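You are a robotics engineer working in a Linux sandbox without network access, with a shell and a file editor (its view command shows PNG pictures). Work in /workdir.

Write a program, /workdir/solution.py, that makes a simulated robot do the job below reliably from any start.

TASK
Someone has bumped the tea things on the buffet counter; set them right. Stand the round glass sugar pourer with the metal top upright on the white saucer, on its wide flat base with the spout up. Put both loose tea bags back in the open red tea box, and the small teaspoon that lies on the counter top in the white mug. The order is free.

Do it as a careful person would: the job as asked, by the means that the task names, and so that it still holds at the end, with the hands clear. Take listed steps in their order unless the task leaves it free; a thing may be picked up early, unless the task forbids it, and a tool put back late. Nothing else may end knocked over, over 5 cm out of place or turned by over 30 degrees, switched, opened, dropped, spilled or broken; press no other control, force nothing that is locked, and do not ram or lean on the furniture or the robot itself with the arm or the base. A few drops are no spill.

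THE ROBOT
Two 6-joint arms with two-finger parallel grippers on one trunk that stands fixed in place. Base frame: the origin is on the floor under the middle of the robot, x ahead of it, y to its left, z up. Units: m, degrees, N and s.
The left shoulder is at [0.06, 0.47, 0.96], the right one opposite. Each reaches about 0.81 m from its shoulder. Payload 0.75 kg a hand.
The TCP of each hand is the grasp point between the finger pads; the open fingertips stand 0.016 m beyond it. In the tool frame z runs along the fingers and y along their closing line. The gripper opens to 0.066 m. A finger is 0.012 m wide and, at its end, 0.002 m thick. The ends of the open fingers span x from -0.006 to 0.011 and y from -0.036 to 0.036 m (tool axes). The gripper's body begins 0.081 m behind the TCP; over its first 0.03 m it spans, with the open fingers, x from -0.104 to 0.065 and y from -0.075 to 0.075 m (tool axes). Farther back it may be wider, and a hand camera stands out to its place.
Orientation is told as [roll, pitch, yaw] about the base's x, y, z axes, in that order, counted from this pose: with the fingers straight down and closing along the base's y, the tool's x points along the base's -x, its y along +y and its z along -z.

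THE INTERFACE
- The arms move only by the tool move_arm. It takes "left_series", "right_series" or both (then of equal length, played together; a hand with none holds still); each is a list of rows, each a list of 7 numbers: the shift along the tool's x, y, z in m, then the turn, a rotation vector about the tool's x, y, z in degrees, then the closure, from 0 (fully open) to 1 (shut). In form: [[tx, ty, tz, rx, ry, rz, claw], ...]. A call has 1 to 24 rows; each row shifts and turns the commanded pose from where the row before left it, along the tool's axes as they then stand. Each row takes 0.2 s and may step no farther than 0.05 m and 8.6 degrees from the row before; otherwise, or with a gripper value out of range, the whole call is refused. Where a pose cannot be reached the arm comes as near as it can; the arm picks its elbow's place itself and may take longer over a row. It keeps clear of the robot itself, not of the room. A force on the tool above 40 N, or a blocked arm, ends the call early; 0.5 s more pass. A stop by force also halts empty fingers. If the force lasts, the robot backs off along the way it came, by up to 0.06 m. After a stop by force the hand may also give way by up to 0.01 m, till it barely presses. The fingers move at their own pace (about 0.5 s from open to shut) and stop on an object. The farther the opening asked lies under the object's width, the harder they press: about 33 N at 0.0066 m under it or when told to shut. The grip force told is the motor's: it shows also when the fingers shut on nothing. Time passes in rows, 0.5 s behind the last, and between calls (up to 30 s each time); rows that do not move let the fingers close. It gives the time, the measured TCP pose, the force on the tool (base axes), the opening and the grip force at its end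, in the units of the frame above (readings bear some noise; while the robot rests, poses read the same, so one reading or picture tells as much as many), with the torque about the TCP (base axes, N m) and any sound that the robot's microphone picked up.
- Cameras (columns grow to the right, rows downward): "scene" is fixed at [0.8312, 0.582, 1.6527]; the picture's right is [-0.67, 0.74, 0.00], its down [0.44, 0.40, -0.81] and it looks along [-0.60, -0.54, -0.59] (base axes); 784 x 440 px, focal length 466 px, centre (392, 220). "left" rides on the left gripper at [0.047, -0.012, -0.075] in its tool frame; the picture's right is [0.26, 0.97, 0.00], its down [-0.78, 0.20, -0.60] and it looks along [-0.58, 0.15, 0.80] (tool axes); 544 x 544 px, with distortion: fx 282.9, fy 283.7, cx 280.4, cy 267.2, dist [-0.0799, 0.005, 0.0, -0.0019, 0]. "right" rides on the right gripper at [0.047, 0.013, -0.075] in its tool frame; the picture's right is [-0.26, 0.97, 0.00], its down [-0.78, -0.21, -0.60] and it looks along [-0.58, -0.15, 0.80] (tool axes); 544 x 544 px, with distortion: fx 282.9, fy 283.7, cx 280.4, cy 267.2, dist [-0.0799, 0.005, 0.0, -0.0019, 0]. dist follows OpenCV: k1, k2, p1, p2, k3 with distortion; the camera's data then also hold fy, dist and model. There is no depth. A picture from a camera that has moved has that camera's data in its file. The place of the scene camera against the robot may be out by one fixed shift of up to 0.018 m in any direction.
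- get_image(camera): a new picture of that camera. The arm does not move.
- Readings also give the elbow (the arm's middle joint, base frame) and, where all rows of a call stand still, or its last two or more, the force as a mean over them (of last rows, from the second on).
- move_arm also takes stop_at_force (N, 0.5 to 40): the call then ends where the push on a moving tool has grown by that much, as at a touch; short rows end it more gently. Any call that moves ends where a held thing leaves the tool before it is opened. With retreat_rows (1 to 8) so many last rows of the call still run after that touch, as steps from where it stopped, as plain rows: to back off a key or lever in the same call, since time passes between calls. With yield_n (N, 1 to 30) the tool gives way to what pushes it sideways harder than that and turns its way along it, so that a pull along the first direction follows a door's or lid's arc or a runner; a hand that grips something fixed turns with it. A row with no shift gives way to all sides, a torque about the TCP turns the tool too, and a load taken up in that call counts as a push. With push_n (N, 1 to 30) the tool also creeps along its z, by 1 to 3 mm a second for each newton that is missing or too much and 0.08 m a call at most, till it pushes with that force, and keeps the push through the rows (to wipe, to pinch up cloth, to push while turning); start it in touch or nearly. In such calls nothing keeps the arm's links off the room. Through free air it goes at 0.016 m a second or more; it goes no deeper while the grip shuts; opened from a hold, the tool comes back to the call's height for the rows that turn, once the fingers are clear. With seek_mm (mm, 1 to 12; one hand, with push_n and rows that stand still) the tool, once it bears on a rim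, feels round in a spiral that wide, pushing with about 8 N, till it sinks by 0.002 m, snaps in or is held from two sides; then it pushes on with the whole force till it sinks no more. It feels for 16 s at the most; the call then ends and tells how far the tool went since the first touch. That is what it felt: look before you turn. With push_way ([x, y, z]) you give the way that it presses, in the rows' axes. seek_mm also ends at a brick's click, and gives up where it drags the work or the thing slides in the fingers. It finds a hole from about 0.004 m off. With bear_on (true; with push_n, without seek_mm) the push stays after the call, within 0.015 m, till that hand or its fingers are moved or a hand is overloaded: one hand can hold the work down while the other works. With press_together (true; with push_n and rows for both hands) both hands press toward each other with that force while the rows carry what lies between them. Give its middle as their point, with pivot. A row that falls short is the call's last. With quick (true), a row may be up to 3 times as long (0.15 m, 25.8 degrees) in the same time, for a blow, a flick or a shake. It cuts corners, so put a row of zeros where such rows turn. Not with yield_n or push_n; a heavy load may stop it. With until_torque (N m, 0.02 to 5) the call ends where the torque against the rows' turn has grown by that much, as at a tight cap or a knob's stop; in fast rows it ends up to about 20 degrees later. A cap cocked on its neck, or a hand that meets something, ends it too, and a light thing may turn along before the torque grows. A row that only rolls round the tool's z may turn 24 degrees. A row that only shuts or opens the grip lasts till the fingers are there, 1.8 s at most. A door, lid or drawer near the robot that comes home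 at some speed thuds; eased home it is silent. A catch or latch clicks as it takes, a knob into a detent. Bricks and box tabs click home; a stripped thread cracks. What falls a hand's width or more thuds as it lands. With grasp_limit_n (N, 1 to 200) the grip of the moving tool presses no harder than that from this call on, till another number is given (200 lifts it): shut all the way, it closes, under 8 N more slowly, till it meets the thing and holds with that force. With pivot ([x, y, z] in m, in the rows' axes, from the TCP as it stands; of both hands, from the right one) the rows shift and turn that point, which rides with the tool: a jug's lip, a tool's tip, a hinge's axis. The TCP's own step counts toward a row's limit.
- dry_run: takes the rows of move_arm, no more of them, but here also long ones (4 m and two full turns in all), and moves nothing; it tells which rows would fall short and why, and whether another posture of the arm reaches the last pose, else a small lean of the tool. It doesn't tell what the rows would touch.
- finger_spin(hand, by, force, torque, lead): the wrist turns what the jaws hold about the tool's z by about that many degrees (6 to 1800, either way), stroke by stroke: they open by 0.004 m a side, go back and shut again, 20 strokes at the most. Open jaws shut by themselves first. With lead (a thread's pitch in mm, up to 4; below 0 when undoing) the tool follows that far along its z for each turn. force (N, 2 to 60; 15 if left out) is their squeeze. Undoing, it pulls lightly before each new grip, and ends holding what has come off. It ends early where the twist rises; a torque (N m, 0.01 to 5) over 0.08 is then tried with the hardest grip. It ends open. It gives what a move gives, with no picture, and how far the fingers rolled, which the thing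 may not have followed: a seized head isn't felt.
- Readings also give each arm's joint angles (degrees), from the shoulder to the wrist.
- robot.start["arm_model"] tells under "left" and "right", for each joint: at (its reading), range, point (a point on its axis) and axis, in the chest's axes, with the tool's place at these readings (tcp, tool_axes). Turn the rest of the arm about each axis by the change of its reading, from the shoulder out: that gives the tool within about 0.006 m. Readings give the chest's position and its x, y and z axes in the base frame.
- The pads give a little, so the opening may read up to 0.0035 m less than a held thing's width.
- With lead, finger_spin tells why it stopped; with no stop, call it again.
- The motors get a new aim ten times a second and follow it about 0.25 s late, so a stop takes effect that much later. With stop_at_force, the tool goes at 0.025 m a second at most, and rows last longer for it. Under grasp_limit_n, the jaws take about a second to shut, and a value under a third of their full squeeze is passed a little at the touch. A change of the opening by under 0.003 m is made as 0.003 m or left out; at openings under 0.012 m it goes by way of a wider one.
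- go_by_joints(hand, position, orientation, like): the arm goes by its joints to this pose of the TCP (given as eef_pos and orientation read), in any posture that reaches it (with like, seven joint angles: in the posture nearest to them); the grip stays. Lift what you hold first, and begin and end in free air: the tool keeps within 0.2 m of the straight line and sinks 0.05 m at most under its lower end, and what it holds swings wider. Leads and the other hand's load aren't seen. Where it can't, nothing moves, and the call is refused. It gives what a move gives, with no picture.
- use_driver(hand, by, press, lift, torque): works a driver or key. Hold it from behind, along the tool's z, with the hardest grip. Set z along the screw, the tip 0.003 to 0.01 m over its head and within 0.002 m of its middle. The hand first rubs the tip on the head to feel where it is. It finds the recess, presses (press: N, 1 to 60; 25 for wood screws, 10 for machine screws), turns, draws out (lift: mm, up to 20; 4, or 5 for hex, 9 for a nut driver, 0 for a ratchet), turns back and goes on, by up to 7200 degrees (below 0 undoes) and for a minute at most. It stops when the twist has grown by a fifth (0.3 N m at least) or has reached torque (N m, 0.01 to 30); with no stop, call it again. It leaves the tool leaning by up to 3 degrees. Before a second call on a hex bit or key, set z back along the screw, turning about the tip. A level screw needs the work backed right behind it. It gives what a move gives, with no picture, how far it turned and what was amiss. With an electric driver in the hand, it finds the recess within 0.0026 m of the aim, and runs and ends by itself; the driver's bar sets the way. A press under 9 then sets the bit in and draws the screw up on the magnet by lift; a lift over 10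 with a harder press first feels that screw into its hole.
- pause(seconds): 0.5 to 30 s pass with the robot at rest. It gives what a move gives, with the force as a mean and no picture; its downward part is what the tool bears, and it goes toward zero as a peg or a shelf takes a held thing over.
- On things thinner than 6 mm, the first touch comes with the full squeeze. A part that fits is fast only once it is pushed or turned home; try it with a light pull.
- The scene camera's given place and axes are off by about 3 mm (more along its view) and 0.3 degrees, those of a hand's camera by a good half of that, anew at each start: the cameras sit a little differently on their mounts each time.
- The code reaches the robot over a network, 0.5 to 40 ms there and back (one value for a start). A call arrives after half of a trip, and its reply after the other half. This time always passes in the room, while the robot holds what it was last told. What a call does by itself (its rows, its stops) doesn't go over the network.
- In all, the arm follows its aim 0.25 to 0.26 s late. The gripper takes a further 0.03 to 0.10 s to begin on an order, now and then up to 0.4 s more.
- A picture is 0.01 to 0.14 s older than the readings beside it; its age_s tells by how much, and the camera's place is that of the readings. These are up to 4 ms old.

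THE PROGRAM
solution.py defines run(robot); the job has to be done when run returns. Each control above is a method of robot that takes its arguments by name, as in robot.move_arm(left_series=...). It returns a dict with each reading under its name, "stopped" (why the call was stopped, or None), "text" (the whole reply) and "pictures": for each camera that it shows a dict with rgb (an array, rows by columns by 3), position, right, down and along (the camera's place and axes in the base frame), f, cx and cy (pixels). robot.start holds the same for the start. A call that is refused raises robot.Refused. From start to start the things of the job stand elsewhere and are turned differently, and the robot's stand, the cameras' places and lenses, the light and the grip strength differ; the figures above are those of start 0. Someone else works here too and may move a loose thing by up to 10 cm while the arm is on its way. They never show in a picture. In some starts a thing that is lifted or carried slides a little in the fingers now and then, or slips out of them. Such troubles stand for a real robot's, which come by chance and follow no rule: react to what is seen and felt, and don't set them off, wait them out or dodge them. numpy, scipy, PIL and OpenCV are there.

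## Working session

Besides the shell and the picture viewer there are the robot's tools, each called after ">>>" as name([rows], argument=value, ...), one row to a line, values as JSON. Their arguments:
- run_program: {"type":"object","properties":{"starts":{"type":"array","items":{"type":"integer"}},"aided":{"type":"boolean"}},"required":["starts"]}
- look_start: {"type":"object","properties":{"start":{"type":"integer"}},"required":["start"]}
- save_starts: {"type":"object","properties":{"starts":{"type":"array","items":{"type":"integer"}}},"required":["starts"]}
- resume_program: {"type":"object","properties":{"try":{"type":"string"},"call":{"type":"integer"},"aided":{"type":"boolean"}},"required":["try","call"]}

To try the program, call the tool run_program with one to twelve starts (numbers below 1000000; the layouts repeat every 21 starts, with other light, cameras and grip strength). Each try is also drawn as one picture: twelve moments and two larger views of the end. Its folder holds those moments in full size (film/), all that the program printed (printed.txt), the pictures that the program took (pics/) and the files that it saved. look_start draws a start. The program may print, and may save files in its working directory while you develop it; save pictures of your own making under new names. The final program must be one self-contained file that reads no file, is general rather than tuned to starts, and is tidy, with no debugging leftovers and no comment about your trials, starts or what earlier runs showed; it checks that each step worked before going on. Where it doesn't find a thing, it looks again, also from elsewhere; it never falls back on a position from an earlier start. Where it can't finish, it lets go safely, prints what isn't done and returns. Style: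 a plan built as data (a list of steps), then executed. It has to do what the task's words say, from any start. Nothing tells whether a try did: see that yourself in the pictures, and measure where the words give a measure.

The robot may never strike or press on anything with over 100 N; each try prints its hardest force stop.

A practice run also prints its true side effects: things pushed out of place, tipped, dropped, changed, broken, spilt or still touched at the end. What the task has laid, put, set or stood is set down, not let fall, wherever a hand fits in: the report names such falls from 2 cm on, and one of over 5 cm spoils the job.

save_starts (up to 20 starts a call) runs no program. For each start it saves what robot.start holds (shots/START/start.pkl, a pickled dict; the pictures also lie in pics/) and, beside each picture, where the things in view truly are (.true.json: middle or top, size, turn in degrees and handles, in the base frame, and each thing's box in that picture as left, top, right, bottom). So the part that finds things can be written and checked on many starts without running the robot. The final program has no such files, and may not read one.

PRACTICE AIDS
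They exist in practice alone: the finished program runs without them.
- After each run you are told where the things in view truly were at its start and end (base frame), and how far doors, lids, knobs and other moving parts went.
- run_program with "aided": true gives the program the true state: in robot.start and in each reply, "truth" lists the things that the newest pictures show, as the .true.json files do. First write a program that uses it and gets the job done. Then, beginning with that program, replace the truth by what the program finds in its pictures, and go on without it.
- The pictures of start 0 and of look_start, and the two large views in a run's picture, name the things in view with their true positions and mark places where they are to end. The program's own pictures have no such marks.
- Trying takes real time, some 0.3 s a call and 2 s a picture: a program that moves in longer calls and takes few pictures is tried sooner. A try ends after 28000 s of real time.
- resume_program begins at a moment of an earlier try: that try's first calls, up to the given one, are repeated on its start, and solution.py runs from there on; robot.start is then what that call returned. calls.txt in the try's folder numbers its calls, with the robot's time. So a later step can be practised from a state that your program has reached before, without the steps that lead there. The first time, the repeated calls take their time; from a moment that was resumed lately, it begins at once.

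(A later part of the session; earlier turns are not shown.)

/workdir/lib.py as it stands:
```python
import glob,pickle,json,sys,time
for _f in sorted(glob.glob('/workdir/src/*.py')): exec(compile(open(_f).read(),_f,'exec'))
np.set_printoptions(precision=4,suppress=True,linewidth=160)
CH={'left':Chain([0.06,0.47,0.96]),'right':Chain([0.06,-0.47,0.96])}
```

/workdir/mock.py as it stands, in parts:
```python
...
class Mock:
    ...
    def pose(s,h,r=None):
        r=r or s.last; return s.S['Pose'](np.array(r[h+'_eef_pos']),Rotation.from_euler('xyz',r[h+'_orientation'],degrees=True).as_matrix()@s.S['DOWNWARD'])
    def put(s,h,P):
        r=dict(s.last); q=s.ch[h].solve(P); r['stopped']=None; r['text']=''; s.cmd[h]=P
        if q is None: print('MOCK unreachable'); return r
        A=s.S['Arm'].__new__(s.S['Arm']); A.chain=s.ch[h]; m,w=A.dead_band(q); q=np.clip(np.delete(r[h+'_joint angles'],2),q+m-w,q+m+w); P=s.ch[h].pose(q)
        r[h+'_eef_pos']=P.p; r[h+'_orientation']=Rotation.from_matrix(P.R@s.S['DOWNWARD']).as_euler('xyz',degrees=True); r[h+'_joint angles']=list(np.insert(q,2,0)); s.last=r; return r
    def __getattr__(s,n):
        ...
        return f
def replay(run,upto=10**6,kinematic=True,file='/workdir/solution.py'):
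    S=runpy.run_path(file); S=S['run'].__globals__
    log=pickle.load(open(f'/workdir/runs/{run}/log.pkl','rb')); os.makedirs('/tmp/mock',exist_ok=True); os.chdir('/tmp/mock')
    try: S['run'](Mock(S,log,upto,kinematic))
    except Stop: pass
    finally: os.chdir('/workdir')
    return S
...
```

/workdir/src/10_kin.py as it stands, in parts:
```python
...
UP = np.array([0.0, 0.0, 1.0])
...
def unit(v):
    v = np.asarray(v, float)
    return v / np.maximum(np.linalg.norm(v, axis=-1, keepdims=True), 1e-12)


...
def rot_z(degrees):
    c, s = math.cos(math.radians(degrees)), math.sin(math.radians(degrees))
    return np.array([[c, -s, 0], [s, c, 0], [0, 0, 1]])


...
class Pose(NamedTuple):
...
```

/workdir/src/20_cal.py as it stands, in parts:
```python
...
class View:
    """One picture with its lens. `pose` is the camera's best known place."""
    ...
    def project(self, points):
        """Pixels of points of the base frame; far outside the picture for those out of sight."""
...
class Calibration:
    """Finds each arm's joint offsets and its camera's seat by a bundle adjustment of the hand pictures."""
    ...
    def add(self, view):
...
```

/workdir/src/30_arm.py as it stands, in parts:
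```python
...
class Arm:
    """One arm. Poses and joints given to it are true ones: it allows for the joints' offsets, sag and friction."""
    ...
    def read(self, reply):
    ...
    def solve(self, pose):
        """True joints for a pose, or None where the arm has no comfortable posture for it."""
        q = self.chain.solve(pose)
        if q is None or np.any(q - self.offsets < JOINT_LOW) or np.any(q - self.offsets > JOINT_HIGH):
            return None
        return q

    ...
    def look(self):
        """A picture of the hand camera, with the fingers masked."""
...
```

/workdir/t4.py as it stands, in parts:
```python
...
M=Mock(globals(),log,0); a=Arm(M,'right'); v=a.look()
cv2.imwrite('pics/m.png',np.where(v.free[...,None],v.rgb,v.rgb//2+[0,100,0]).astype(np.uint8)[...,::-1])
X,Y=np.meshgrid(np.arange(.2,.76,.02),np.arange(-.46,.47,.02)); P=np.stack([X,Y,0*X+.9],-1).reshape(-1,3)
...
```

>>> run_program(starts=[32,33,34,35,36,37,38,39,40,41], aided=true)

```text
start 32: the program ran to its end; ended at 73 s after 34 calls; force stops 0; side effects: none; picture: runs/013_start32/film.png
truly, at the start (base frame, m): sugar pourer middle [0.582, -0.125, 0.931], turned -179.0 degrees; saucer middle [0.475, -0.054, 0.91], turned -169.0 degrees; tea bag middle [0.433, 0.097, 0.905], turned 89.0 degrees; tea box middle [0.555, 0.087, 0.939], turned 7.0 degrees; tea bag middle [0.366, 0.168, 0.905], turned -98.0 degrees; teaspoon middle [0.465, -0.175, 0.907], turned 7.0 degrees; mug middle [0.452, -0.287, 0.947], turned -109.0 degrees; walnut half middle [0.401, 0.496, 0.974], turned -167.0 degrees; walnut half middle [0.406, 0.477, 0.965], turned -97.0 degrees; walnut half middle [0.41, 0.532, 0.977], turned -148.0 degrees; walnut half middle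 [0.401, 0.523, 0.965], turned -4.0 degrees; walnut half middle [0.428, 0.428, 0.975], turned -77.0 degrees; walnut half middle [0.396, 0.573, 0.978], turned 29.0 degrees; walnut half middle [0.434, 0.474, 0.969], turned 135.0 degrees; walnut half middle [0.418, 0.43, 0.962], turned -158.0 degrees; walnut half middle [0.42, 0.558, 0.979], turned 29.0 degrees
truly, at the end (base frame, m): sugar pourer middle [0.582, -0.125, 0.931], turned -179.0 degrees; saucer middle [0.475, -0.054, 0.91], turned -169.0 degrees; tea bag middle [0.433, 0.097, 0.905], turned 89.0 degrees; tea box middle [0.555, 0.087, 0.939], turned 7.0 degrees; tea bag middle [0.366, 0.168, 0.905], turned -98.0 degrees; teaspoon middle [0.465, -0.175, 0.907], turned 7.0 degrees; mug middle [0.452, -0.287, 0.947], turned -109.0 degrees; walnut half middle [0.401, 0.496, 0.974], turned -167.0 degrees; walnut half middle [0.406, 0.477, 0.965], turned -97.0 degrees; walnut half middle [0.41, 0.532, 0.977], turned -148.0 degrees; walnut half middle [0.401, 0.523, 0.965], turned -4.0 degrees; walnut half middle [0.428, 0.428, 0.975], turned -77.0 degrees; walnut half middle [0.396, 0.573, 0.978], turned 29.0 degrees; walnut half middle [0.434, 0.474, 0.969], turned 135.0 degrees; walnut half middle [0.418, 0.43, 0.962], turned -158.0 degrees; walnut half middle [0.42, 0.558, 0.979], turned 29.0 degrees

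start 33: the program ran to its end; ended at 73 s after 34 calls; force stops 0; side effects: none; picture: runs/013_start33/film.png
truly, at the start (base frame, m): sugar pourer middle [0.521, -0.052, 0.931], turned 176.0 degrees; saucer middle [0.42, 0.027, 0.91], turned -170.0 degrees; tea bag middle [0.39, 0.159, 0.905], turned 62.0 degrees; tea box middle [0.592, 0.166, 0.939], turned -96.0 degrees; tea bag middle [0.331, 0.273, 0.905], turned -55.0 degrees; teaspoon middle [0.37, -0.089, 0.907], turned -177.0 degrees; mug middle [0.422, -0.21, 0.947], turned -33.0 degrees; walnut half middle [0.417, 0.513, 0.975], turned -82.0 degrees; walnut half middle [0.408, 0.515, 0.962], turned -163.0 degrees; walnut half middle [0.397, 0.582, 0.974], turned -172.0 degrees; walnut half middle [0.4, 0.563, 0.965], turned -102.0 degrees; prune middle [0.413, 0.405, 0.957], turned -147.0 degrees; walnut half middle [0.41, 0.525, 0.949], turned 123.0 degrees; walnut half middle [0.427, 0.558, 0.969], turned 130.0 degrees; walnut half middle [0.427, 0.539, 0.96], turned -45.0 degrees; walnut half middle [0.444, 0.51, 0.962], turned -171.0 degrees
truly, at the end (base frame, m): sugar pourer middle [0.521, -0.052, 0.931], turned 176.0 degrees; saucer middle [0.42, 0.027, 0.91], turned -170.0 degrees; tea bag middle [0.39, 0.159, 0.905], turned 62.0 degrees; tea box middle [0.592, 0.166, 0.939], turned -96.0 degrees; tea bag middle [0.331, 0.273, 0.905], turned -55.0 degrees; teaspoon middle [0.37, -0.089, 0.907], turned -177.0 degrees; mug middle [0.422, -0.21, 0.947], turned -33.0 degrees; walnut half middle [0.417, 0.513, 0.975], turned -82.0 degrees; walnut half middle [0.408, 0.515, 0.962], turned -163.0 degrees; walnut half middle [0.397, 0.582, 0.974], turned -172.0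 degrees; walnut half middle [0.4, 0.563, 0.965], turned -102.0 degrees; prune middle [0.413, 0.405, 0.957], turned -147.0 degrees; walnut half middle [0.41, 0.525, 0.949], turned 123.0 degrees; walnut half middle [0.427, 0.558, 0.969], turned 130.0 degrees; walnut half middle [0.427, 0.539, 0.96], turned -45.0 degrees; walnut half middle [0.444, 0.51, 0.962], turned -171.0 degrees

start 34: the program ran to its end; ended at 72 s after 34 calls; force stops 0; side effects: none; picture: runs/013_start34/film.png
truly, at the start (base frame, m): sugar pourer middle [0.516, -0.129, 0.931], turned 167.0 degrees; saucer middle [0.411, -0.022, 0.91], turned -97.0 degrees; tea bag middle [0.363, 0.141, 0.905], turned 142.0 degrees; tea box middle [0.539, 0.083, 0.939], turned -7.0 degrees; tea bag middle [0.381, 0.248, 0.905], turned 16.0 degrees; teaspoon middle [0.354, -0.153, 0.907], turned -17.0 degrees; mug middle [0.392, -0.253, 0.947], turned -21.0 degrees; walnut half middle [0.487, 0.516, 0.974], turned 179.0 degrees; walnut half middle [0.496, 0.444, 0.975], turned -90.0 degrees; walnut half middle [0.487, 0.497, 0.965], turned -111.0 degrees; walnut half middle [0.488, 0.448, 0.962], turned -172.0 degrees; walnut half middle [0.493, 0.543, 0.965], turned -18.0 degrees; walnut half middle [0.504, 0.549, 0.977], turned -161.0 degrees; walnut half middle [0.492, 0.492, 0.951], turned 86.0 degrees; walnut half middle [0.491, 0.457, 0.949], turned 114.0 degrees; walnut half middle [0.513, 0.488, 0.969], turned 121.0 degrees
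truly, at the end (base frame, m): sugar pourer middle [0.516, -0.129, 0.931], turned 167.0 degrees; saucer middle [0.411, -0.022, 0.91], turned -97.0 degrees; tea bag middle [0.363, 0.141, 0.905], turned 142.0 degrees; tea box middle [0.539, 0.083, 0.939], turned -7.0 degrees; tea bag middle [0.381, 0.248, 0.905], turned 16.0 degrees; teaspoon middle [0.354, -0.153, 0.907], turned -17.0 degrees; mug middle [0.392, -0.253, 0.947], turned -21.0 degrees; walnut half middle [0.487, 0.516, 0.974], turned 179.0 degrees; walnut half middle [0.496, 0.444, 0.975], turned -90.0 degrees; walnut half middle [0.487, 0.497, 0.965], turned -111.0 degrees; walnut half middle [0.488, 0.448, 0.962], turned -172.0 degrees; walnut half middle [0.493, 0.543, 0.965], turned -18.0 degrees; walnut half middle [0.492, 0.492, 0.951], turned 86.0 degrees; walnut half middle [0.504, 0.549, 0.977], turned -161.0 degrees; walnut half middle [0.491, 0.457, 0.949], turned 114.0 degrees; walnut half middle [0.513, 0.488, 0.969], turned 121.0 degrees

start 35: the program ran to its end; ended at 75 s after 34 calls; force stops 0; side effects: none; picture: runs/013_start35/film.png
truly, at the start (base frame, m): sugar pourer middle [0.546, -0.042, 0.93], turned 178.0 degrees; saucer middle [0.445, 0.03, 0.91], turned -1.0 degrees; tea bag middle [0.409, 0.178, 0.905], turned -47.0 degrees; tea box middle [0.53, 0.171, 0.939], turned 3.0 degrees; tea bag middle [0.346, 0.323, 0.905], turned -90.0 degrees; teaspoon middle [0.41, -0.093, 0.907], turned 178.0 degrees; mug middle [0.441, -0.198, 0.947], turned -47.0 degrees; walnut half middle [0.422, 0.519, 0.975], turned -80.0 degrees; walnut half middle [0.413, 0.521, 0.962], turned -161.0 degrees; walnut half middle [0.403, 0.569, 0.965], turned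 -100.0 degrees; walnut half middle [0.4, 0.588, 0.974], turned -170.0 degrees; prune middle [0.422, 0.411, 0.957], turned -145.0 degrees; walnut half middle [0.414, 0.531, 0.949], turned 124.0 degrees; walnut half middle [0.431, 0.565, 0.969], turned 132.0 degrees; walnut half middle [0.431, 0.545, 0.96], turned -43.0 degrees; prune middle [0.409, 0.387, 0.948], turned -106.0 degrees
truly, at the end (base frame, m): sugar pourer middle [0.546, -0.042, 0.93], turned 178.0 degrees; saucer middle [0.445, 0.03, 0.91], turned -1.0 degrees; tea bag middle [0.409, 0.178, 0.905], turned -47.0 degrees; tea box middle [0.53, 0.171, 0.939], turned 3.0 degrees; tea bag middle [0.346, 0.323, 0.905], turned -90.0 degrees; teaspoon middle [0.41, -0.093, 0.907], turned 178.0 degrees; mug middle [0.441, -0.198, 0.947], turned -47.0 degrees; walnut half middle [0.422, 0.519, 0.975], turned -80.0 degrees; walnut half middle [0.413, 0.521, 0.962], turned -161.0 degrees; walnut half middle [0.403, 0.569, 0.965], turned -100.0 degrees; walnut half middle [0.4, 0.588, 0.974], turned -170.0 degrees; prune middle [0.422, 0.411, 0.957], turned -145.0 degrees; walnut half middle [0.431, 0.565, 0.969], turned 132.0 degrees; walnut half middle [0.431, 0.545, 0.96], turned -43.0 degrees; prune middle [0.409, 0.387, 0.948], turned -106.0 degrees; walnut half middle [0.449, 0.517, 0.962], turned -169.0 degrees

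start 36: the program ran to its end; ended at 73 s after 34 calls; force stops 0; side effects: none; picture: runs/013_start36/film.png
truly, at the start (base frame, m): sugar pourer middle [0.559, -0.055, 0.93], turned -10.0 degrees; saucer middle [0.396, 0.034, 0.91], turned -77.0 degrees; tea bag middle [0.379, 0.157, 0.905], turned 66.0 degrees; tea box middle [0.544, 0.166, 0.939], turned 9.0 degrees; tea bag middle [0.321, 0.267, 0.905], turned -64.0 degrees; teaspoon middle [0.368, -0.072, 0.907], turned -1.0 degrees; mug middle [0.383, -0.175, 0.947], turned -100.0 degrees; walnut half middle [0.417, 0.53, 0.975], turned -85.0 degrees; walnut half middle [0.408, 0.533, 0.962], turned -166.0 degrees; prune middle [0.408, 0.423, 0.957], turned -150.0 degrees; prune middle [0.393, 0.4, 0.948], turned -111.0 degrees; walnut half middle [0.402, 0.582, 0.965], turned -105.0 degrees; prune middle [0.409, 0.431, 0.941], turned -160.0 degrees; walnut half middle [0.401, 0.601, 0.974], turned -175.0 degrees; walnut half middle [0.41, 0.543, 0.949], turned 120.0 degrees; walnut half middle [0.444, 0.526, 0.962], turned -174.0 degrees
truly, at the end (base frame, m): sugar pourer middle [0.559, -0.055, 0.93], turned -10.0 degrees; saucer middle [0.396, 0.034, 0.91], turned -77.0 degrees; tea bag middle [0.379, 0.157, 0.905], turned 66.0 degrees; tea box middle [0.544, 0.166, 0.939], turned 9.0 degrees; tea bag middle [0.321, 0.267, 0.905], turned -64.0 degrees; teaspoon middle [0.368, -0.072, 0.907], turned -1.0 degrees; mug middle [0.383, -0.175, 0.947], turned -100.0 degrees; walnut half middle [0.417, 0.53, 0.975], turned -85.0 degrees; walnut half middle [0.408, 0.533, 0.962], turned -166.0 degrees; prune middle [0.408, 0.423, 0.957], turned -150.0 degrees; prune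 middle [0.393, 0.4, 0.948], turned -111.0 degrees; walnut half middle [0.402, 0.582, 0.965], turned -105.0 degrees; walnut half middle [0.401, 0.601, 0.974], turned -175.0 degrees; prune middle [0.409, 0.431, 0.941], turned -160.0 degrees; walnut half middle [0.444, 0.526, 0.962], turned -174.0 degrees; prune middle [0.435, 0.441, 0.95], turned -178.0 degrees

start 37: the program ran to its end; ended at 72 s after 34 calls; force stops 0; side effects: none; picture: runs/013_start37/film.png
truly, at the start (base frame, m): sugar pourer middle [0.536, -0.086, 0.931], turned 166.0 degrees; saucer middle [0.441, -0.01, 0.91], turned -177.0 degrees; tea bag middle [0.351, 0.163, 0.905], turned -167.0 degrees; tea box middle [0.528, 0.128, 0.939], turned -1.0 degrees; tea bag middle [0.352, 0.242, 0.905], turned -59.0 degrees; teaspoon middle [0.368, -0.118, 0.907], turned -179.0 degrees; mug middle [0.392, -0.223, 0.947], turned 141.0 degrees; walnut half middle [0.449, 0.484, 0.975], turned -85.0 degrees; walnut half middle [0.44, 0.487, 0.962], turned -166.0 degrees; walnut half middle [0.432, 0.554, 0.974], turned -175.0 degrees; walnut half middle [0.434, 0.535, 0.965], turned -105.0 degrees; walnut half middle [0.442, 0.496, 0.949], turned 120.0 degrees; walnut half middle [0.461, 0.528, 0.969], turned 127.0 degrees; walnut half middle [0.44, 0.53, 0.951], turned 92.0 degrees; walnut half middle [0.46, 0.509, 0.96], turned -48.0 degrees; walnut half middle [0.446, 0.589, 0.977], turned -155.0 degrees
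truly, at the end (base frame, m): sugar pourer middle [0.536, -0.086, 0.931], turned 166.0 degrees; saucer middle [0.441, -0.01, 0.91], turned -177.0 degrees; tea bag middle [0.351, 0.163, 0.905], turned -167.0 degrees; tea box middle [0.528, 0.128, 0.939], turned -1.0 degrees; tea bag middle [0.352, 0.242, 0.905], turned -59.0 degrees; teaspoon middle [0.368, -0.118, 0.907], turned -179.0 degrees; mug middle [0.392, -0.223, 0.947], turned 141.0 degrees; walnut half middle [0.449, 0.484, 0.975], turned -85.0 degrees; walnut half middle [0.44, 0.487, 0.962], turned -166.0 degrees; walnut half middle [0.432, 0.554, 0.974], turned -175.0 degrees; walnut half middle [0.434, 0.535, 0.965], turned -105.0 degrees; walnut half middle [0.461, 0.528, 0.969], turned 127.0 degrees; walnut half middle [0.44, 0.53, 0.951], turned 92.0 degrees; walnut half middle [0.46, 0.509, 0.96], turned -48.0 degrees; walnut half middle [0.446, 0.589, 0.977], turned -155.0 degrees; walnut half middle [0.436, 0.581, 0.965], turned -12.0 degrees

start 38: the program ran to its end; ended at 72 s after 34 calls; force stops 0; side effects: none; picture: runs/013_start38/film.png
truly, at the start (base frame, m): sugar pourer middle [0.613, -0.111, 0.931], turned 168.0 degrees; saucer middle [0.49, 0.026, 0.91], turned 102.0 degrees; tea bag middle [0.464, 0.169, 0.905], turned -99.0 degrees; tea box middle [0.686, 0.088, 0.939], turned -173.0 degrees; tea bag middle [0.48, 0.272, 0.905], turned 178.0 degrees; teaspoon middle [0.453, -0.128, 0.907], turned 173.0 degrees; mug middle [0.452, -0.265, 0.947], turned -169.0 degrees; walnut half middle [0.58, 0.535, 0.974], turned 179.0 degrees; walnut half middle [0.59, 0.463, 0.975], turned -90.0 degrees; walnut half middle [0.581, 0.467, 0.962], turned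 -172.0 degrees; walnut half middle [0.58, 0.516, 0.965], turned -110.0 degrees; walnut half middle [0.584, 0.476, 0.949], turned 114.0 degrees; walnut half middle [0.586, 0.51, 0.951], turned 87.0 degrees; prune middle [0.571, 0.357, 0.957], turned -155.0 degrees; prune middle [0.554, 0.335, 0.948], turned -116.0 degrees; walnut half middle [0.586, 0.561, 0.965], turned -17.0 degrees
truly, at the end (base frame, m): sugar pourer middle [0.613, -0.111, 0.931], turned 168.0 degrees; saucer middle [0.49, 0.026, 0.91], turned 102.0 degrees; tea bag middle [0.464, 0.169, 0.905], turned -99.0 degrees; tea box middle [0.686, 0.088, 0.939], turned -173.0 degrees; tea bag middle [0.48, 0.272, 0.905], turned 178.0 degrees; teaspoon middle [0.453, -0.128, 0.907], turned 173.0 degrees; mug middle [0.452, -0.265, 0.947], turned -169.0 degrees; walnut half middle [0.58, 0.535, 0.974], turned 179.0 degrees; walnut half middle [0.59, 0.463, 0.975], turned -90.0 degrees; walnut half middle [0.581, 0.467, 0.962], turned -172.0 degrees; walnut half middle [0.58, 0.516, 0.965], turned -110.0 degrees; prune middle [0.571, 0.357, 0.957], turned -155.0 degrees; walnut half middle [0.586, 0.561, 0.965], turned -17.0 degrees; prune middle [0.554, 0.335, 0.948], turned -116.0 degrees; walnut half middle [0.597, 0.568, 0.977], turned -161.0 degrees; walnut half middle [0.607, 0.506, 0.969], turned 122.0 degrees

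start 39: the program ran to its end; ended at 74 s after 34 calls; force stops 0; side effects: none; picture: runs/013_start39/film.png
truly, at the start (base frame, m): sugar pourer middle [0.556, 0.033, 0.931], turned 24.0 degrees; saucer middle [0.44, 0.109, 0.91], turned -175.0 degrees; tea bag middle [0.397, 0.236, 0.905], turned -86.0 degrees; tea box middle [0.51, 0.244, 0.939], turned 5.0 degrees; tea bag middle [0.322, 0.319, 0.905], turned 84.0 degrees; teaspoon middle [0.44, -0.027, 0.907], turned 19.0 degrees; mug middle [0.399, -0.142, 0.947], turned 97.0 degrees; prune middle [0.394, 0.48, 0.957], turned -143.0 degrees; prune middle [0.382, 0.456, 0.948], turned -104.0 degrees; walnut half middle [0.39, 0.588, 0.975], turned -78.0 degrees; prune middle [0.394, 0.488, 0.941], turned -153.0 degrees; prune middle [0.419, 0.501, 0.95], turned -171.0 degrees; walnut half middle [0.381, 0.59, 0.962], turned -159.0 degrees; prune middle [0.389, 0.436, 0.932], turned -45.0 degrees; prune middle [0.433, 0.481, 0.948], turned -179.0 degrees; prune middle [0.425, 0.462, 0.941], turned -177.0 degrees
truly, at the end (base frame, m): sugar pourer middle [0.556, 0.033, 0.931], turned 24.0 degrees; saucer middle [0.44, 0.109, 0.91], turned -175.0 degrees; tea bag middle [0.397, 0.236, 0.905], turned -86.0 degrees; tea box middle [0.51, 0.244, 0.939], turned 5.0 degrees; tea bag middle [0.322, 0.319, 0.905], turned 84.0 degrees; teaspoon middle [0.44, -0.027, 0.907], turned 19.0 degrees; mug middle [0.399, -0.142, 0.947], turned 97.0 degrees; prune middle [0.394, 0.48, 0.957], turned -143.0 degrees; prune middle [0.382, 0.456, 0.948], turned -104.0 degrees; walnut half middle [0.39, 0.588, 0.975], turned -78.0 degrees; prune middle [0.394, 0.488, 0.941], turned -153.0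 degrees; prune middle [0.419, 0.501, 0.95], turned -171.0 degrees; walnut half middle [0.381, 0.59, 0.962], turned -159.0 degrees; prune middle [0.389, 0.436, 0.932], turned -45.0 degrees; prune middle [0.388, 0.466, 0.929], turned -101.0 degrees; prune middle [0.433, 0.481, 0.948], turned -179.0 degrees

start 40: the program ran to its end; ended at 74 s after 34 calls; force stops 0; side effects: none; picture: runs/013_start40/film.png
truly, at the start (base frame, m): sugar pourer middle [0.499, 0.055, 0.931], turned 173.0 degrees; saucer middle [0.358, 0.146, 0.91], turned -1.0 degrees; tea bag middle [0.368, 0.274, 0.905], turned 70.0 degrees; tea box middle [0.591, 0.271, 0.939], turned 113.0 degrees; tea bag middle [0.324, 0.362, 0.905], turned 44.0 degrees; teaspoon middle [0.392, 0.0, 0.907], turned 177.0 degrees; mug middle [0.376, -0.106, 0.947], turned 141.0 degrees; prune middle [0.395, 0.493, 0.948], turned -110.0 degrees; prune middle [0.41, 0.516, 0.957], turned -149.0 degrees; prune middle [0.4, 0.473, 0.932], turned -51.0 degrees; prune middle [0.411, 0.524, 0.941], turned -159.0 degrees; prune spoon middle [0.45, 0.431, 0.962], turned -82.0 degrees; prune middle [0.403, 0.503, 0.929], turned -107.0 degrees; prune middle [0.437, 0.534, 0.95], turned -178.0 degrees; prune middle [0.439, 0.495, 0.941], turned 177.0 degrees; prune middle [0.449, 0.512, 0.948], turned 175.0 degrees
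truly, at the end (base frame, m): sugar pourer middle [0.499, 0.055, 0.931], turned 173.0 degrees; saucer middle [0.358, 0.146, 0.91], turned -1.0 degrees; tea bag middle [0.368, 0.274, 0.905], turned 70.0 degrees; tea box middle [0.591, 0.271, 0.939], turned 113.0 degrees; tea bag middle [0.324, 0.362, 0.905], turned 44.0 degrees; teaspoon middle [0.392, 0.0, 0.907], turned 177.0 degrees; mug middle [0.376, -0.106, 0.947], turned 141.0 degrees; prune middle [0.395, 0.493, 0.948], turned -110.0 degrees; prune middle [0.41, 0.516, 0.957], turned -149.0 degrees; prune middle [0.4, 0.473, 0.932], turned -51.0 degrees; prune middle [0.411, 0.524, 0.941], turned -159.0 degrees; prune spoon middle [0.45, 0.431, 0.962], turned -82.0 degrees; prune middle [0.403, 0.503, 0.929], turned -107.0 degrees; prune middle [0.437, 0.534, 0.95], turned -178.0 degrees; prune middle [0.439, 0.495, 0.941], turned 177.0 degrees; prune middle [0.449, 0.512, 0.948], turned 175.0 degrees

start 41: the program ran to its end; ended at 74 s after 34 calls; force stops 0; side effects: none; picture: runs/013_start41/film.png
truly, at the start (base frame, m): sugar pourer middle [0.615, -0.058, 0.93], turned 162.0 degrees; saucer middle [0.487, -0.02, 0.91], turned -95.0 degrees; tea bag middle [0.457, 0.098, 0.905], turned -101.0 degrees; tea box middle [0.612, 0.09, 0.939], turned -5.0 degrees; tea bag middle [0.451, 0.247, 0.905], turned -107.0 degrees; teaspoon middle [0.556, -0.139, 0.907], turned 169.0 degrees; mug middle [0.405, -0.241, 0.947], turned -93.0 degrees; walnut half middle [0.542, 0.521, 0.974], turned -179.0 degrees; walnut half middle [0.543, 0.502, 0.965], turned -108.0 degrees; walnut half middle [0.554, 0.45, 0.975], turned -88.0 degrees; walnut half middle [0.545, 0.454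, 0.962], turned -170.0 degrees; walnut half middle [0.547, 0.548, 0.965], turned -16.0 degrees; walnut half middle [0.548, 0.497, 0.951], turned 89.0 degrees; walnut half middle [0.548, 0.463, 0.949], turned 116.0 degrees; walnut half middle [0.558, 0.555, 0.977], turned -159.0 degrees; walnut half middle [0.569, 0.494, 0.969], turned 123.0 degrees
truly, at the end (base frame, m): sugar pourer middle [0.615, -0.058, 0.93], turned 162.0 degrees; saucer middle [0.487, -0.02, 0.91], turned -95.0 degrees; tea bag middle [0.457, 0.098, 0.905], turned -101.0 degrees; tea box middle [0.612, 0.09, 0.939], turned -5.0 degrees; tea bag middle [0.451, 0.247, 0.905], turned -107.0 degrees; teaspoon middle [0.556, -0.139, 0.907], turned 169.0 degrees; mug middle [0.405, -0.241, 0.947], turned -93.0 degrees; walnut half middle [0.542, 0.521, 0.974], turned -179.0 degrees; walnut half middle [0.543, 0.502, 0.965], turned -108.0 degrees; walnut half middle [0.554, 0.45, 0.975], turned -88.0 degrees; walnut half middle [0.545, 0.454, 0.962], turned -170.0 degrees; walnut half middle [0.547, 0.548, 0.965], turned -16.0 degrees; walnut half middle [0.548, 0.497, 0.951], turned 89.0 degrees; walnut half middle [0.558, 0.555, 0.977], turned -159.0 degrees; walnut half middle [0.569, 0.494, 0.969], turned 123.0 degrees; walnut half middle [0.567, 0.475, 0.96], turned -51.0 degrees
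```

```bash
cd /workdir
python mock.py 009_start0 0 2>&1 | tail -1 | cut -c1-300; head -3 runs/01[23]_start*/notes.txt | grep -v '^$' | paste - - - - | sed 's/==> runs.01._//; s/.notes.txt <==//' | tr -s ' ' | cut -c1-230
```

```text
AssertionError: [0.012451231741594793, -0.021760887775957846, 0.0005591790526668916, 1.832837317232899, 1.9106961077796132, -45.08301903088525, 0.0]
start21	{'right': 559, 'left': 748}	right [-0.239 -0.0046 0.2337 -0.6644 1.9203 1.553 ] [-0.0217 -0.898 -0.6451]	left [-1.7364 0.0976 0.165 3.6688 0.7426 1.9825] [1.3325 0.0565 2.5691]
start22	{'right': 596, 'left': 500}	right [ 0.198 0.106 -0.441 0.0893 1.9496 2.4569] [-0.2514 -1.2662 -0.5319]	left [ 0.3139 0.1087 -0.0814 -0.7532 2.6968 -1.2984] [ 2.6254 -1.2011 0.1504]
start23	{'right': 907, 'left': 642}	right [-0.1953 -0.2321 0.083 1.7491 -1.7329 -0.1734] [ 0.0376 2.1028 -1.1733]	left [ 0.3175 -0.0277 -0.3047 0.768 0.9442 -2.1954] [-0.8497 1.4969 -0.6077]
start24	{'right': 740, 'left': 648}	right [-0.8883 -0.1588 0.3388 -0.4586 0.8064 0.924 ] [3.0651 0.6926 0.9241]	left [-1.9517 0.2829 0.3938 2.8338 -3.9271 4.5228] [0.3928 1.1407 1.9386]
start25	{'right': 1002, 'left': 628}	right [ 1.3299 0.172 0.1852 -2.6419 -2.3974 0.3127] [0.0087 1.8963 0.8399]	left [-0.0137 0.0801 0.4353 1.4855 -0.8957 -0.5492] [-1.2695 1.1139 2.5277]
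start26	{'right': 835, 'left': 858}	right [-1.2927 0.2806 0.2485 0.315 1.712 -1.9942] [-1.4736 2.0441 3.0966]	left [-2.6187 0.5746 -0.0247 4.5163 -3.5553 -1.2716] [-0.7619 0.4021 2.984 ]
start27	{'right': 668, 'left': 767}	right [ 1.744 0.5717 0.877 -6.5913 -1.7635 -2.7908] [ 1.6832 -0.6481 -0.5471]	left [-0.3936 0.5601 0.0628 0.3751 -2.7031 -6.2641] [-0.9013 -1.2335 1.8189]
start28	{'right': 507, 'left': 490}	right [ 0.1658 -0.1328 -0.8212 -0.0607 -0.4248 2.4063] [-2.4566 0.1263 -0.6637]	left [ 1.717 -0.4177 -0.6007 -5.2022 0.2108 -0.8677] [ 0.2489 -0.1657 0.8274]
start29	{'right': 724, 'left': 859}	right [-0.047 0.056 -0.0634 -0.0977 -0.638 0.2019] [-0.4607 2.4828 -0.0705]	left [ 0.413 0.0786 -0.5355 -1.5571 -0.5634 -0.8669] [-0.1927 1.4975 0.792 ]
start30	{'right': 845, 'left': 633}	right [ 2.1436 -0.2586 -0.0275 -3.5122 -1.7083 5.9029] [-0.9406 3.2709 0.8001]	left [ 0.8916 -0.2547 0.0081 -0.0201 3.2216 2.829 ] [ 0.326 1.1915 -0.4747]
start31	{'right': 852, 'left': 494}	right [ 0.7272 -0.1502 -0.0464 -1.0293 -1.4831 4.4817] [ 0.2849 0.6424 -1.7143]	left [ 0.9881 -0.1563 -0.53 -2.1426 0.643 0.695 ] [ 0.8722 -1.6847 -0.3512]
start32	{'right': 734, 'left': 656}	right [ 0.6348 -0.2973 -0.0167 -1.3536 0.0858 -4.3894] [-0.8054 1.3073 1.1539]	left [ 1.0514 -0.0054 -1.1693 -2.6054 2.2442 2.6256] [1.1444 1.6473 0.0738]
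start33	{'right': 965, 'left': 714}	right [ 0.328 0.0752 0.1635 -1.4318 -0.382 -2.7215] [ 0.0746 2.5945 -1.2261]	left [-0.9952 0.1909 0.3707 2.62 -0.7772 0.3338] [0.8234 1.3825 1.1573]
start34	{'right': 593, 'left': 639}	right [-0.664 0.1658 -0.4353 2.1357 0.6919 0.1408] [-3.5553 -0.0446 0.739 ]	left [-0.8661 -0.1201 0.73 2.8091 0.1071 2.142 ] [-0.4331 -2.2192 2.4548]
start35	{'right': 587, 'left': 575}	right [-0.0666 -0.4755 -0.6526 -0.8931 2.5718 1.6606] [ 2.1076 -0.1085 -0.8359]	left [ 0.7041 -0.1493 -0.4107 -3.4825 0.7246 0.2595] [-0.956 2.2344 1.4387]
start36	{'right': 717, 'left': 633}	right [ 0.4624 0.4821 0.1718 -2.7482 0.0883 -1.9342] [-1.4599 1.2002 0.6263]	left [-0.2672 0.5981 0.095 -0.4617 -1.2505 -3.0584] [-1.3446 -0.6122 0.6508]
start37	{'right': 797, 'left': 616}	right [ 0.2553 -0.2288 0.1003 1.1663 -1.8735 2.189 ] [-0.2427 0.58 -0.2055]	left [ 1.1439 -0.0821 -0.5279 -1.1561 2.032 -0.3892] [ 0.6439 0.1994 -1.666 ]
start38	{'right': 824, 'left': 446}	right [ 0.7813 0.455 -0.0126 -1.8516 -1.5679 0.1427] [-0.9371 2.724 1.0613]	left [-0.4301 0.3681 0.3811 1.8174 -1.1617 -0.5803] [1.6805 0.6914 0.9384]
start39	{'right': 953, 'left': 810}	right [ 1.6102 0.1644 0.3874 -3.3736 -1.3491 -1.7976] [ 1.2486 -0.5874 1.6445]	left [-0.2702 0.4275 0.3481 2.0966 1.5478 1.13 ] [-1.3433 -0.6236 3.2909]
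start40	{'right': 1230, 'left': 1126}	right [-0.2513 0.0369 -0.6012 -0.2211 -0.1686 -2.1998] [ 0.4931 0.309 -0.437 ]	left [-0.8551 -0.2899 0.1174 1.2752 -2.7284 3.2629] [-0.4326 0.817 0.422 ]
start41	{'right': 635, 'left': 592}	right [-0.557 0.1815 -0.4534 0.4154 1.1549 -0.7372] [1.6691 1.2348 1.6604]	left [-0.4331 -0.0451 0.1122 -0.1144 -1.7733 0.0522] [-0.6919 -0.8464 -0.2138]
```

```bash
cd /workdir; python - <<'E'
s=open('mock.py').read()
s=s.replace("q=np.clip(np.delete(r[h+'_joint angles'],2),","sg=np.array([1,1,1,1,1,1] if s.start['arm_model'][h]['axis'][0][2]>0 else [-1,1,1,-1,1,-1]); q=np.clip(np.delete(r[h+'_joint angles'],2)*sg,")
s=s.replace("np.insert(q,2,0)","np.insert(q*sg,2,0)")
open('mock.py','w').write(s)
E
cat > mkdata.py <<'E'
"""calibrated survey views + truth -> data/N.pkl"""
from lib import *
import os
from mock import Mock
os.makedirs('data',exist_ok=True)
for d in sorted(glob.glob('runs/01[23]_start*')):
    n=int(d.split('start')[1]); log=pickle.load(open(d+'/log.pkl','rb'))
    M=Mock(globals(),log,0); arms={s:Arm(M,s) for s in ('right','left')}; cal=Calibration({s:a.chain for s,a in arms.items()})
    T={}
    for m,k,r in log:
        for t in (r.get('truth') or {}).get('things',[]) if isinstance(r.get('truth'),dict) else r.get('truth') or []: T[(t['name'],tuple(t['centre']))]=t
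        if m=='get_image':
            a=arms[k['camera']]; a.robot=type('R',(),{'get_image':staticmethod(lambda camera:r)}); cal.add(a.look())
        else:
            for a in arms.values(): a.read(r)
    cal.solve()
    pickle.dump(dict(views=[{k:(tuple(x) if isinstance(x,Pose) else x) for k,x in v.__dict__.items()} for v in cal.views],truth=list(T.values()),points=cal.points,errors=cal.errors),open(f'data/{n}.pkl','wb'))
E
cat >> lib.py <<'E'
def load(n):
    D=pickle.load(open(f'/workdir/data/{n}.pkl','rb')); V=[]
    for d in D['views']:
        v=View.__new__(View); v.__dict__.update(d); v.pose=Pose(*d['pose']); v.mount=Pose(*d['mount']); v.cache={}; V.append(v)
    T={}
    for t in D['truth']: T.setdefault(t['name'],[]).append(t)
    return V,T,D
def sheet(ims,cols,name='pics/m.png'):
    h=max(i.shape[0] for i in ims); w=max(i.shape[1] for i in ims); M=np.zeros((-(-len(ims)//cols)*h,cols*w,3),np.uint8)
    for k,i in enumerate(ims):
        if i.ndim==2: i=np.repeat(i[...,None],3,2)
        M[k//cols*h:k//cols*h+i.shape[0],k%cols*w:k%cols*w+i.shape[1]]=np.clip(i,0,255)
    cv2.imwrite('/workdir/'+name,M[...,::-1])
E
time python mkdata.py; cat > t5.py <<'E'
from lib import *
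import warnings; warnings.simplefilter('ignore')
ims=[]
for n in range(int(sys.argv[1]),int(sys.argv[2])):
    V,T,D=load(n)
    Y,X=np.meshgrid(np.arange(.5,-.5,-.002),np.arange(.8,.16,-.002)); P=np.stack([X,Y,0*X+.905],-1); L=[]
    for v in V:
        px=v.project(P).astype(np.float32); im=cv2.remap(v.rgb,px[...,0],px[...,1],cv2.INTER_LINEAR).astype(np.float32)
        ok=cv2.remap(v.free.astype(np.uint8),px[...,0],px[...,1],cv2.INTER_NEAREST)>0
        d=unit(v.pose.p-P)[...,2]>0.6
        im[~(ok&d)]=np.nan; L.append(im)
    m=np.nan_to_num(np.nanmedian(L,0)).astype(np.uint8); cv2.putText(m,str(n),(3,15),0,.5,(0,255,255),1); ims.append(m)
sheet(ims,3)
E
python t5.py 21 33
```

```text
real	1m33.511s
user	2m56.160s
sys	0m2.920s
```

View /workdir/pics/m.png

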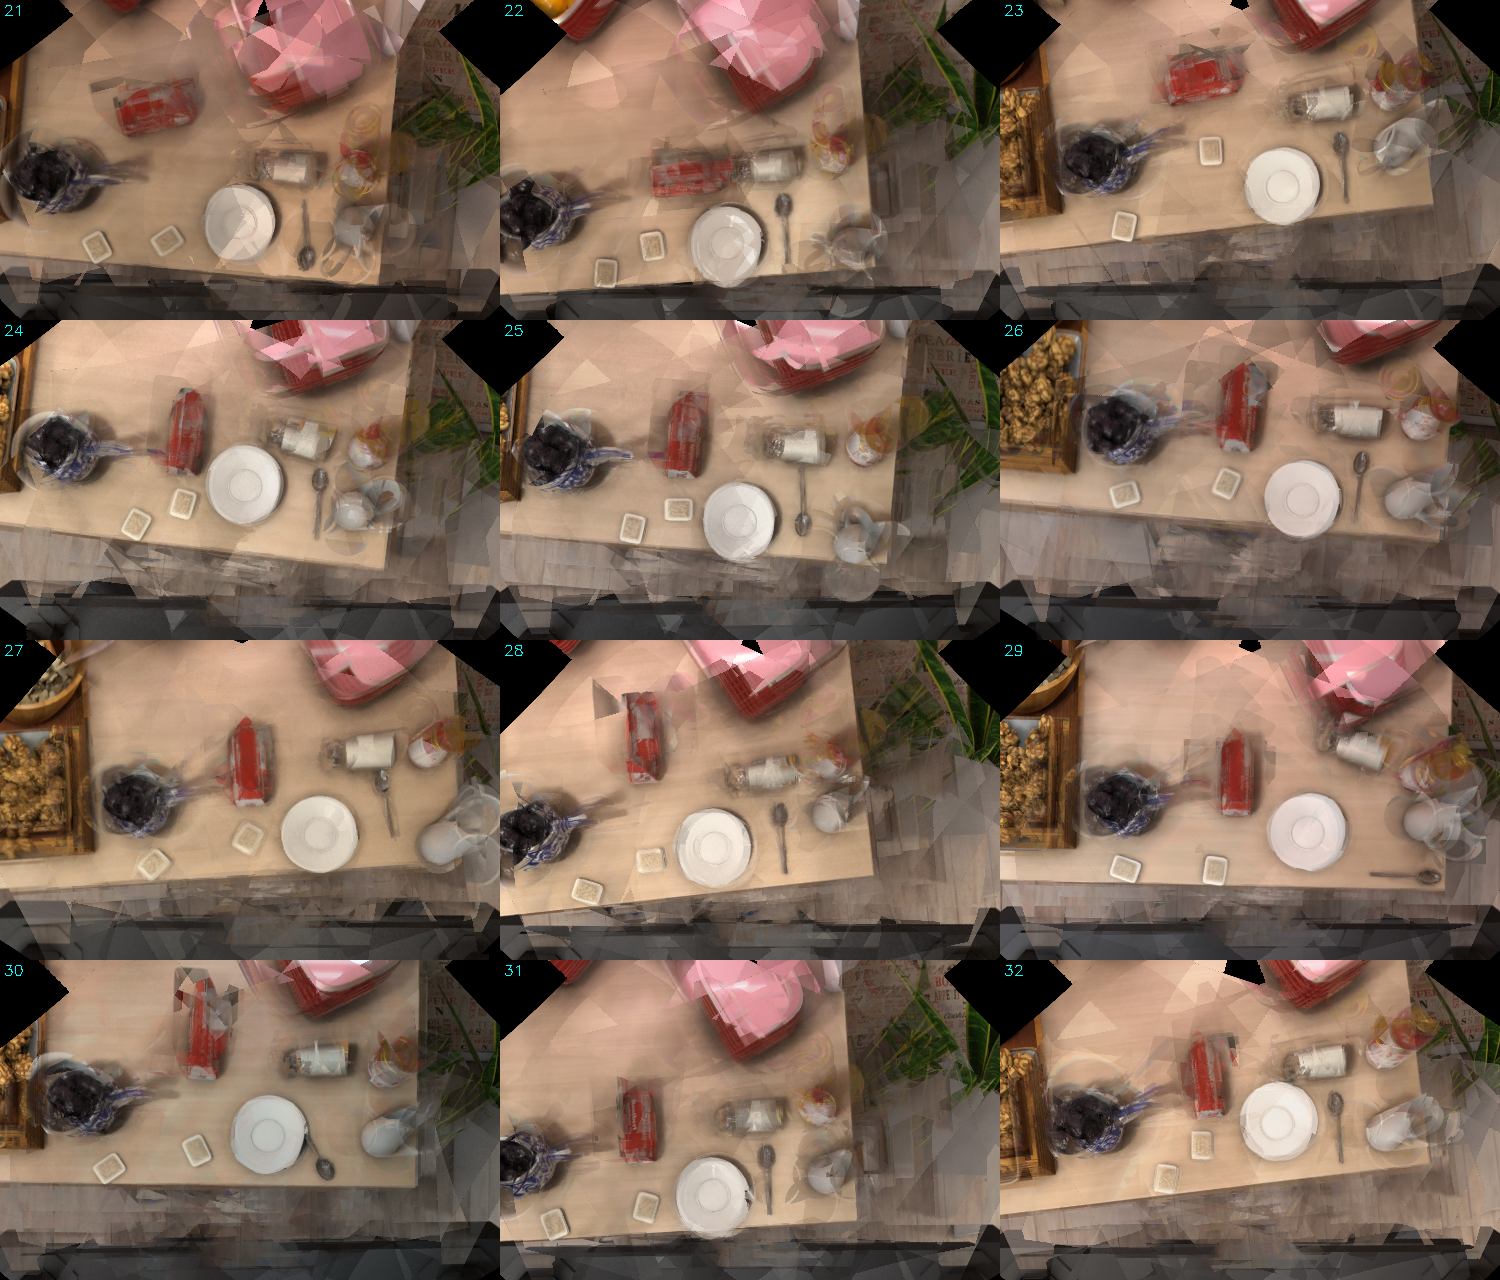

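```bash
cd /workdir
cat > t6.py <<'E'
from lib import *
name,half,k=sys.argv[1],float(sys.argv[2]),int(sys.argv[3]); ims=[]
for n in map(int,sys.argv[4:]):
    V,T,D=load(n); t=T[name][0]; c=np.array(t['centre']); R=rot_z(t['yaw']); row=[]
    for v in V:
        d=unit(c-v.pose.p); h=unit(np.cross(d,R[:,0] if name=='teaspoon' else UP)); w=np.cross(d,h)
        a,b=np.meshgrid(np.linspace(-1,1,250)*half*(1),np.linspace(-1,1,125 if name=='teaspoon' else 250)*half*(0.5 if name=='teaspoon' else 1))
        P=c+a[...,None]*(-w if name=='teaspoon' else h)+b[...,None]*(h if name=='teaspoon' else w)
        px=v.project(P).astype(np.float32); ok=cv2.remap(v.free.astype(np.uint8),px[...,0],px[...,1],cv2.INTER_NEAREST).mean()
        row.append((-(ok>.85)/np.linalg.norm(c-v.pose.p),len(row),cv2.remap(v.rgb,px[...,0],px[...,1],cv2.INTER_CUBIC)))
    ims+=[r[2] for r in sorted(row)[:k]]
sheet(ims,6)
E
python t6.py teaspoon 0.085 6 21 23 25 27 30 33 36 39 41
```

```text
Traceback (most recent call last):
  File "/workdir/t6.py", line 10, in <module>
    row.append((-(ok>.85)/np.linalg.norm(c-v.pose.p),len(row),cv2.remap(v.rgb,px[...,0],px[...,1],cv2.INTER_CUBIC)))
                ^^^^^^^^^
TypeError: The numpy boolean negative, the `-` operator, is not supported, use the `~` operator or the logical_not function instead.
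```

View /workdir/pics/m.png

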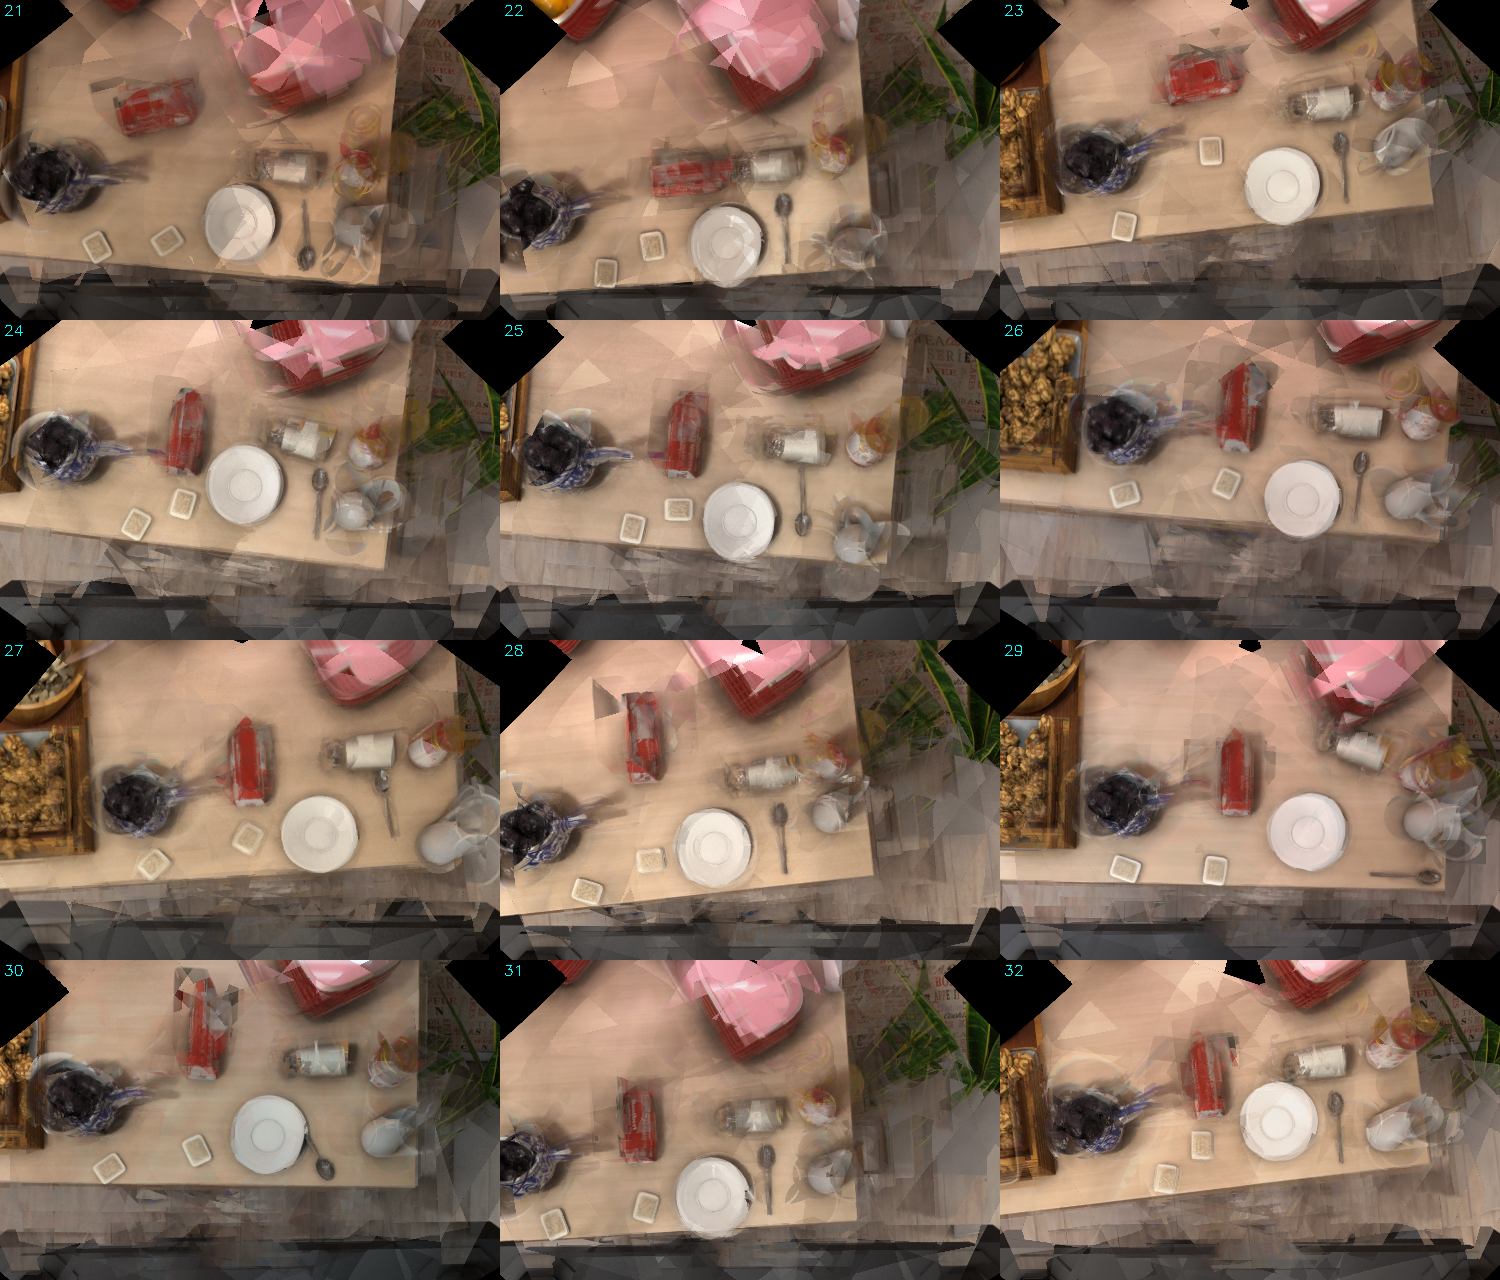

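```bash
cd /workdir; sed -i 's/-(ok>.85)/-float(ok>.85)/' t6.py; rm pics/m.png; python t6.py teaspoon 0.085 6 21 23 25 27 30 33 39 41
```

```text
(no output)
```

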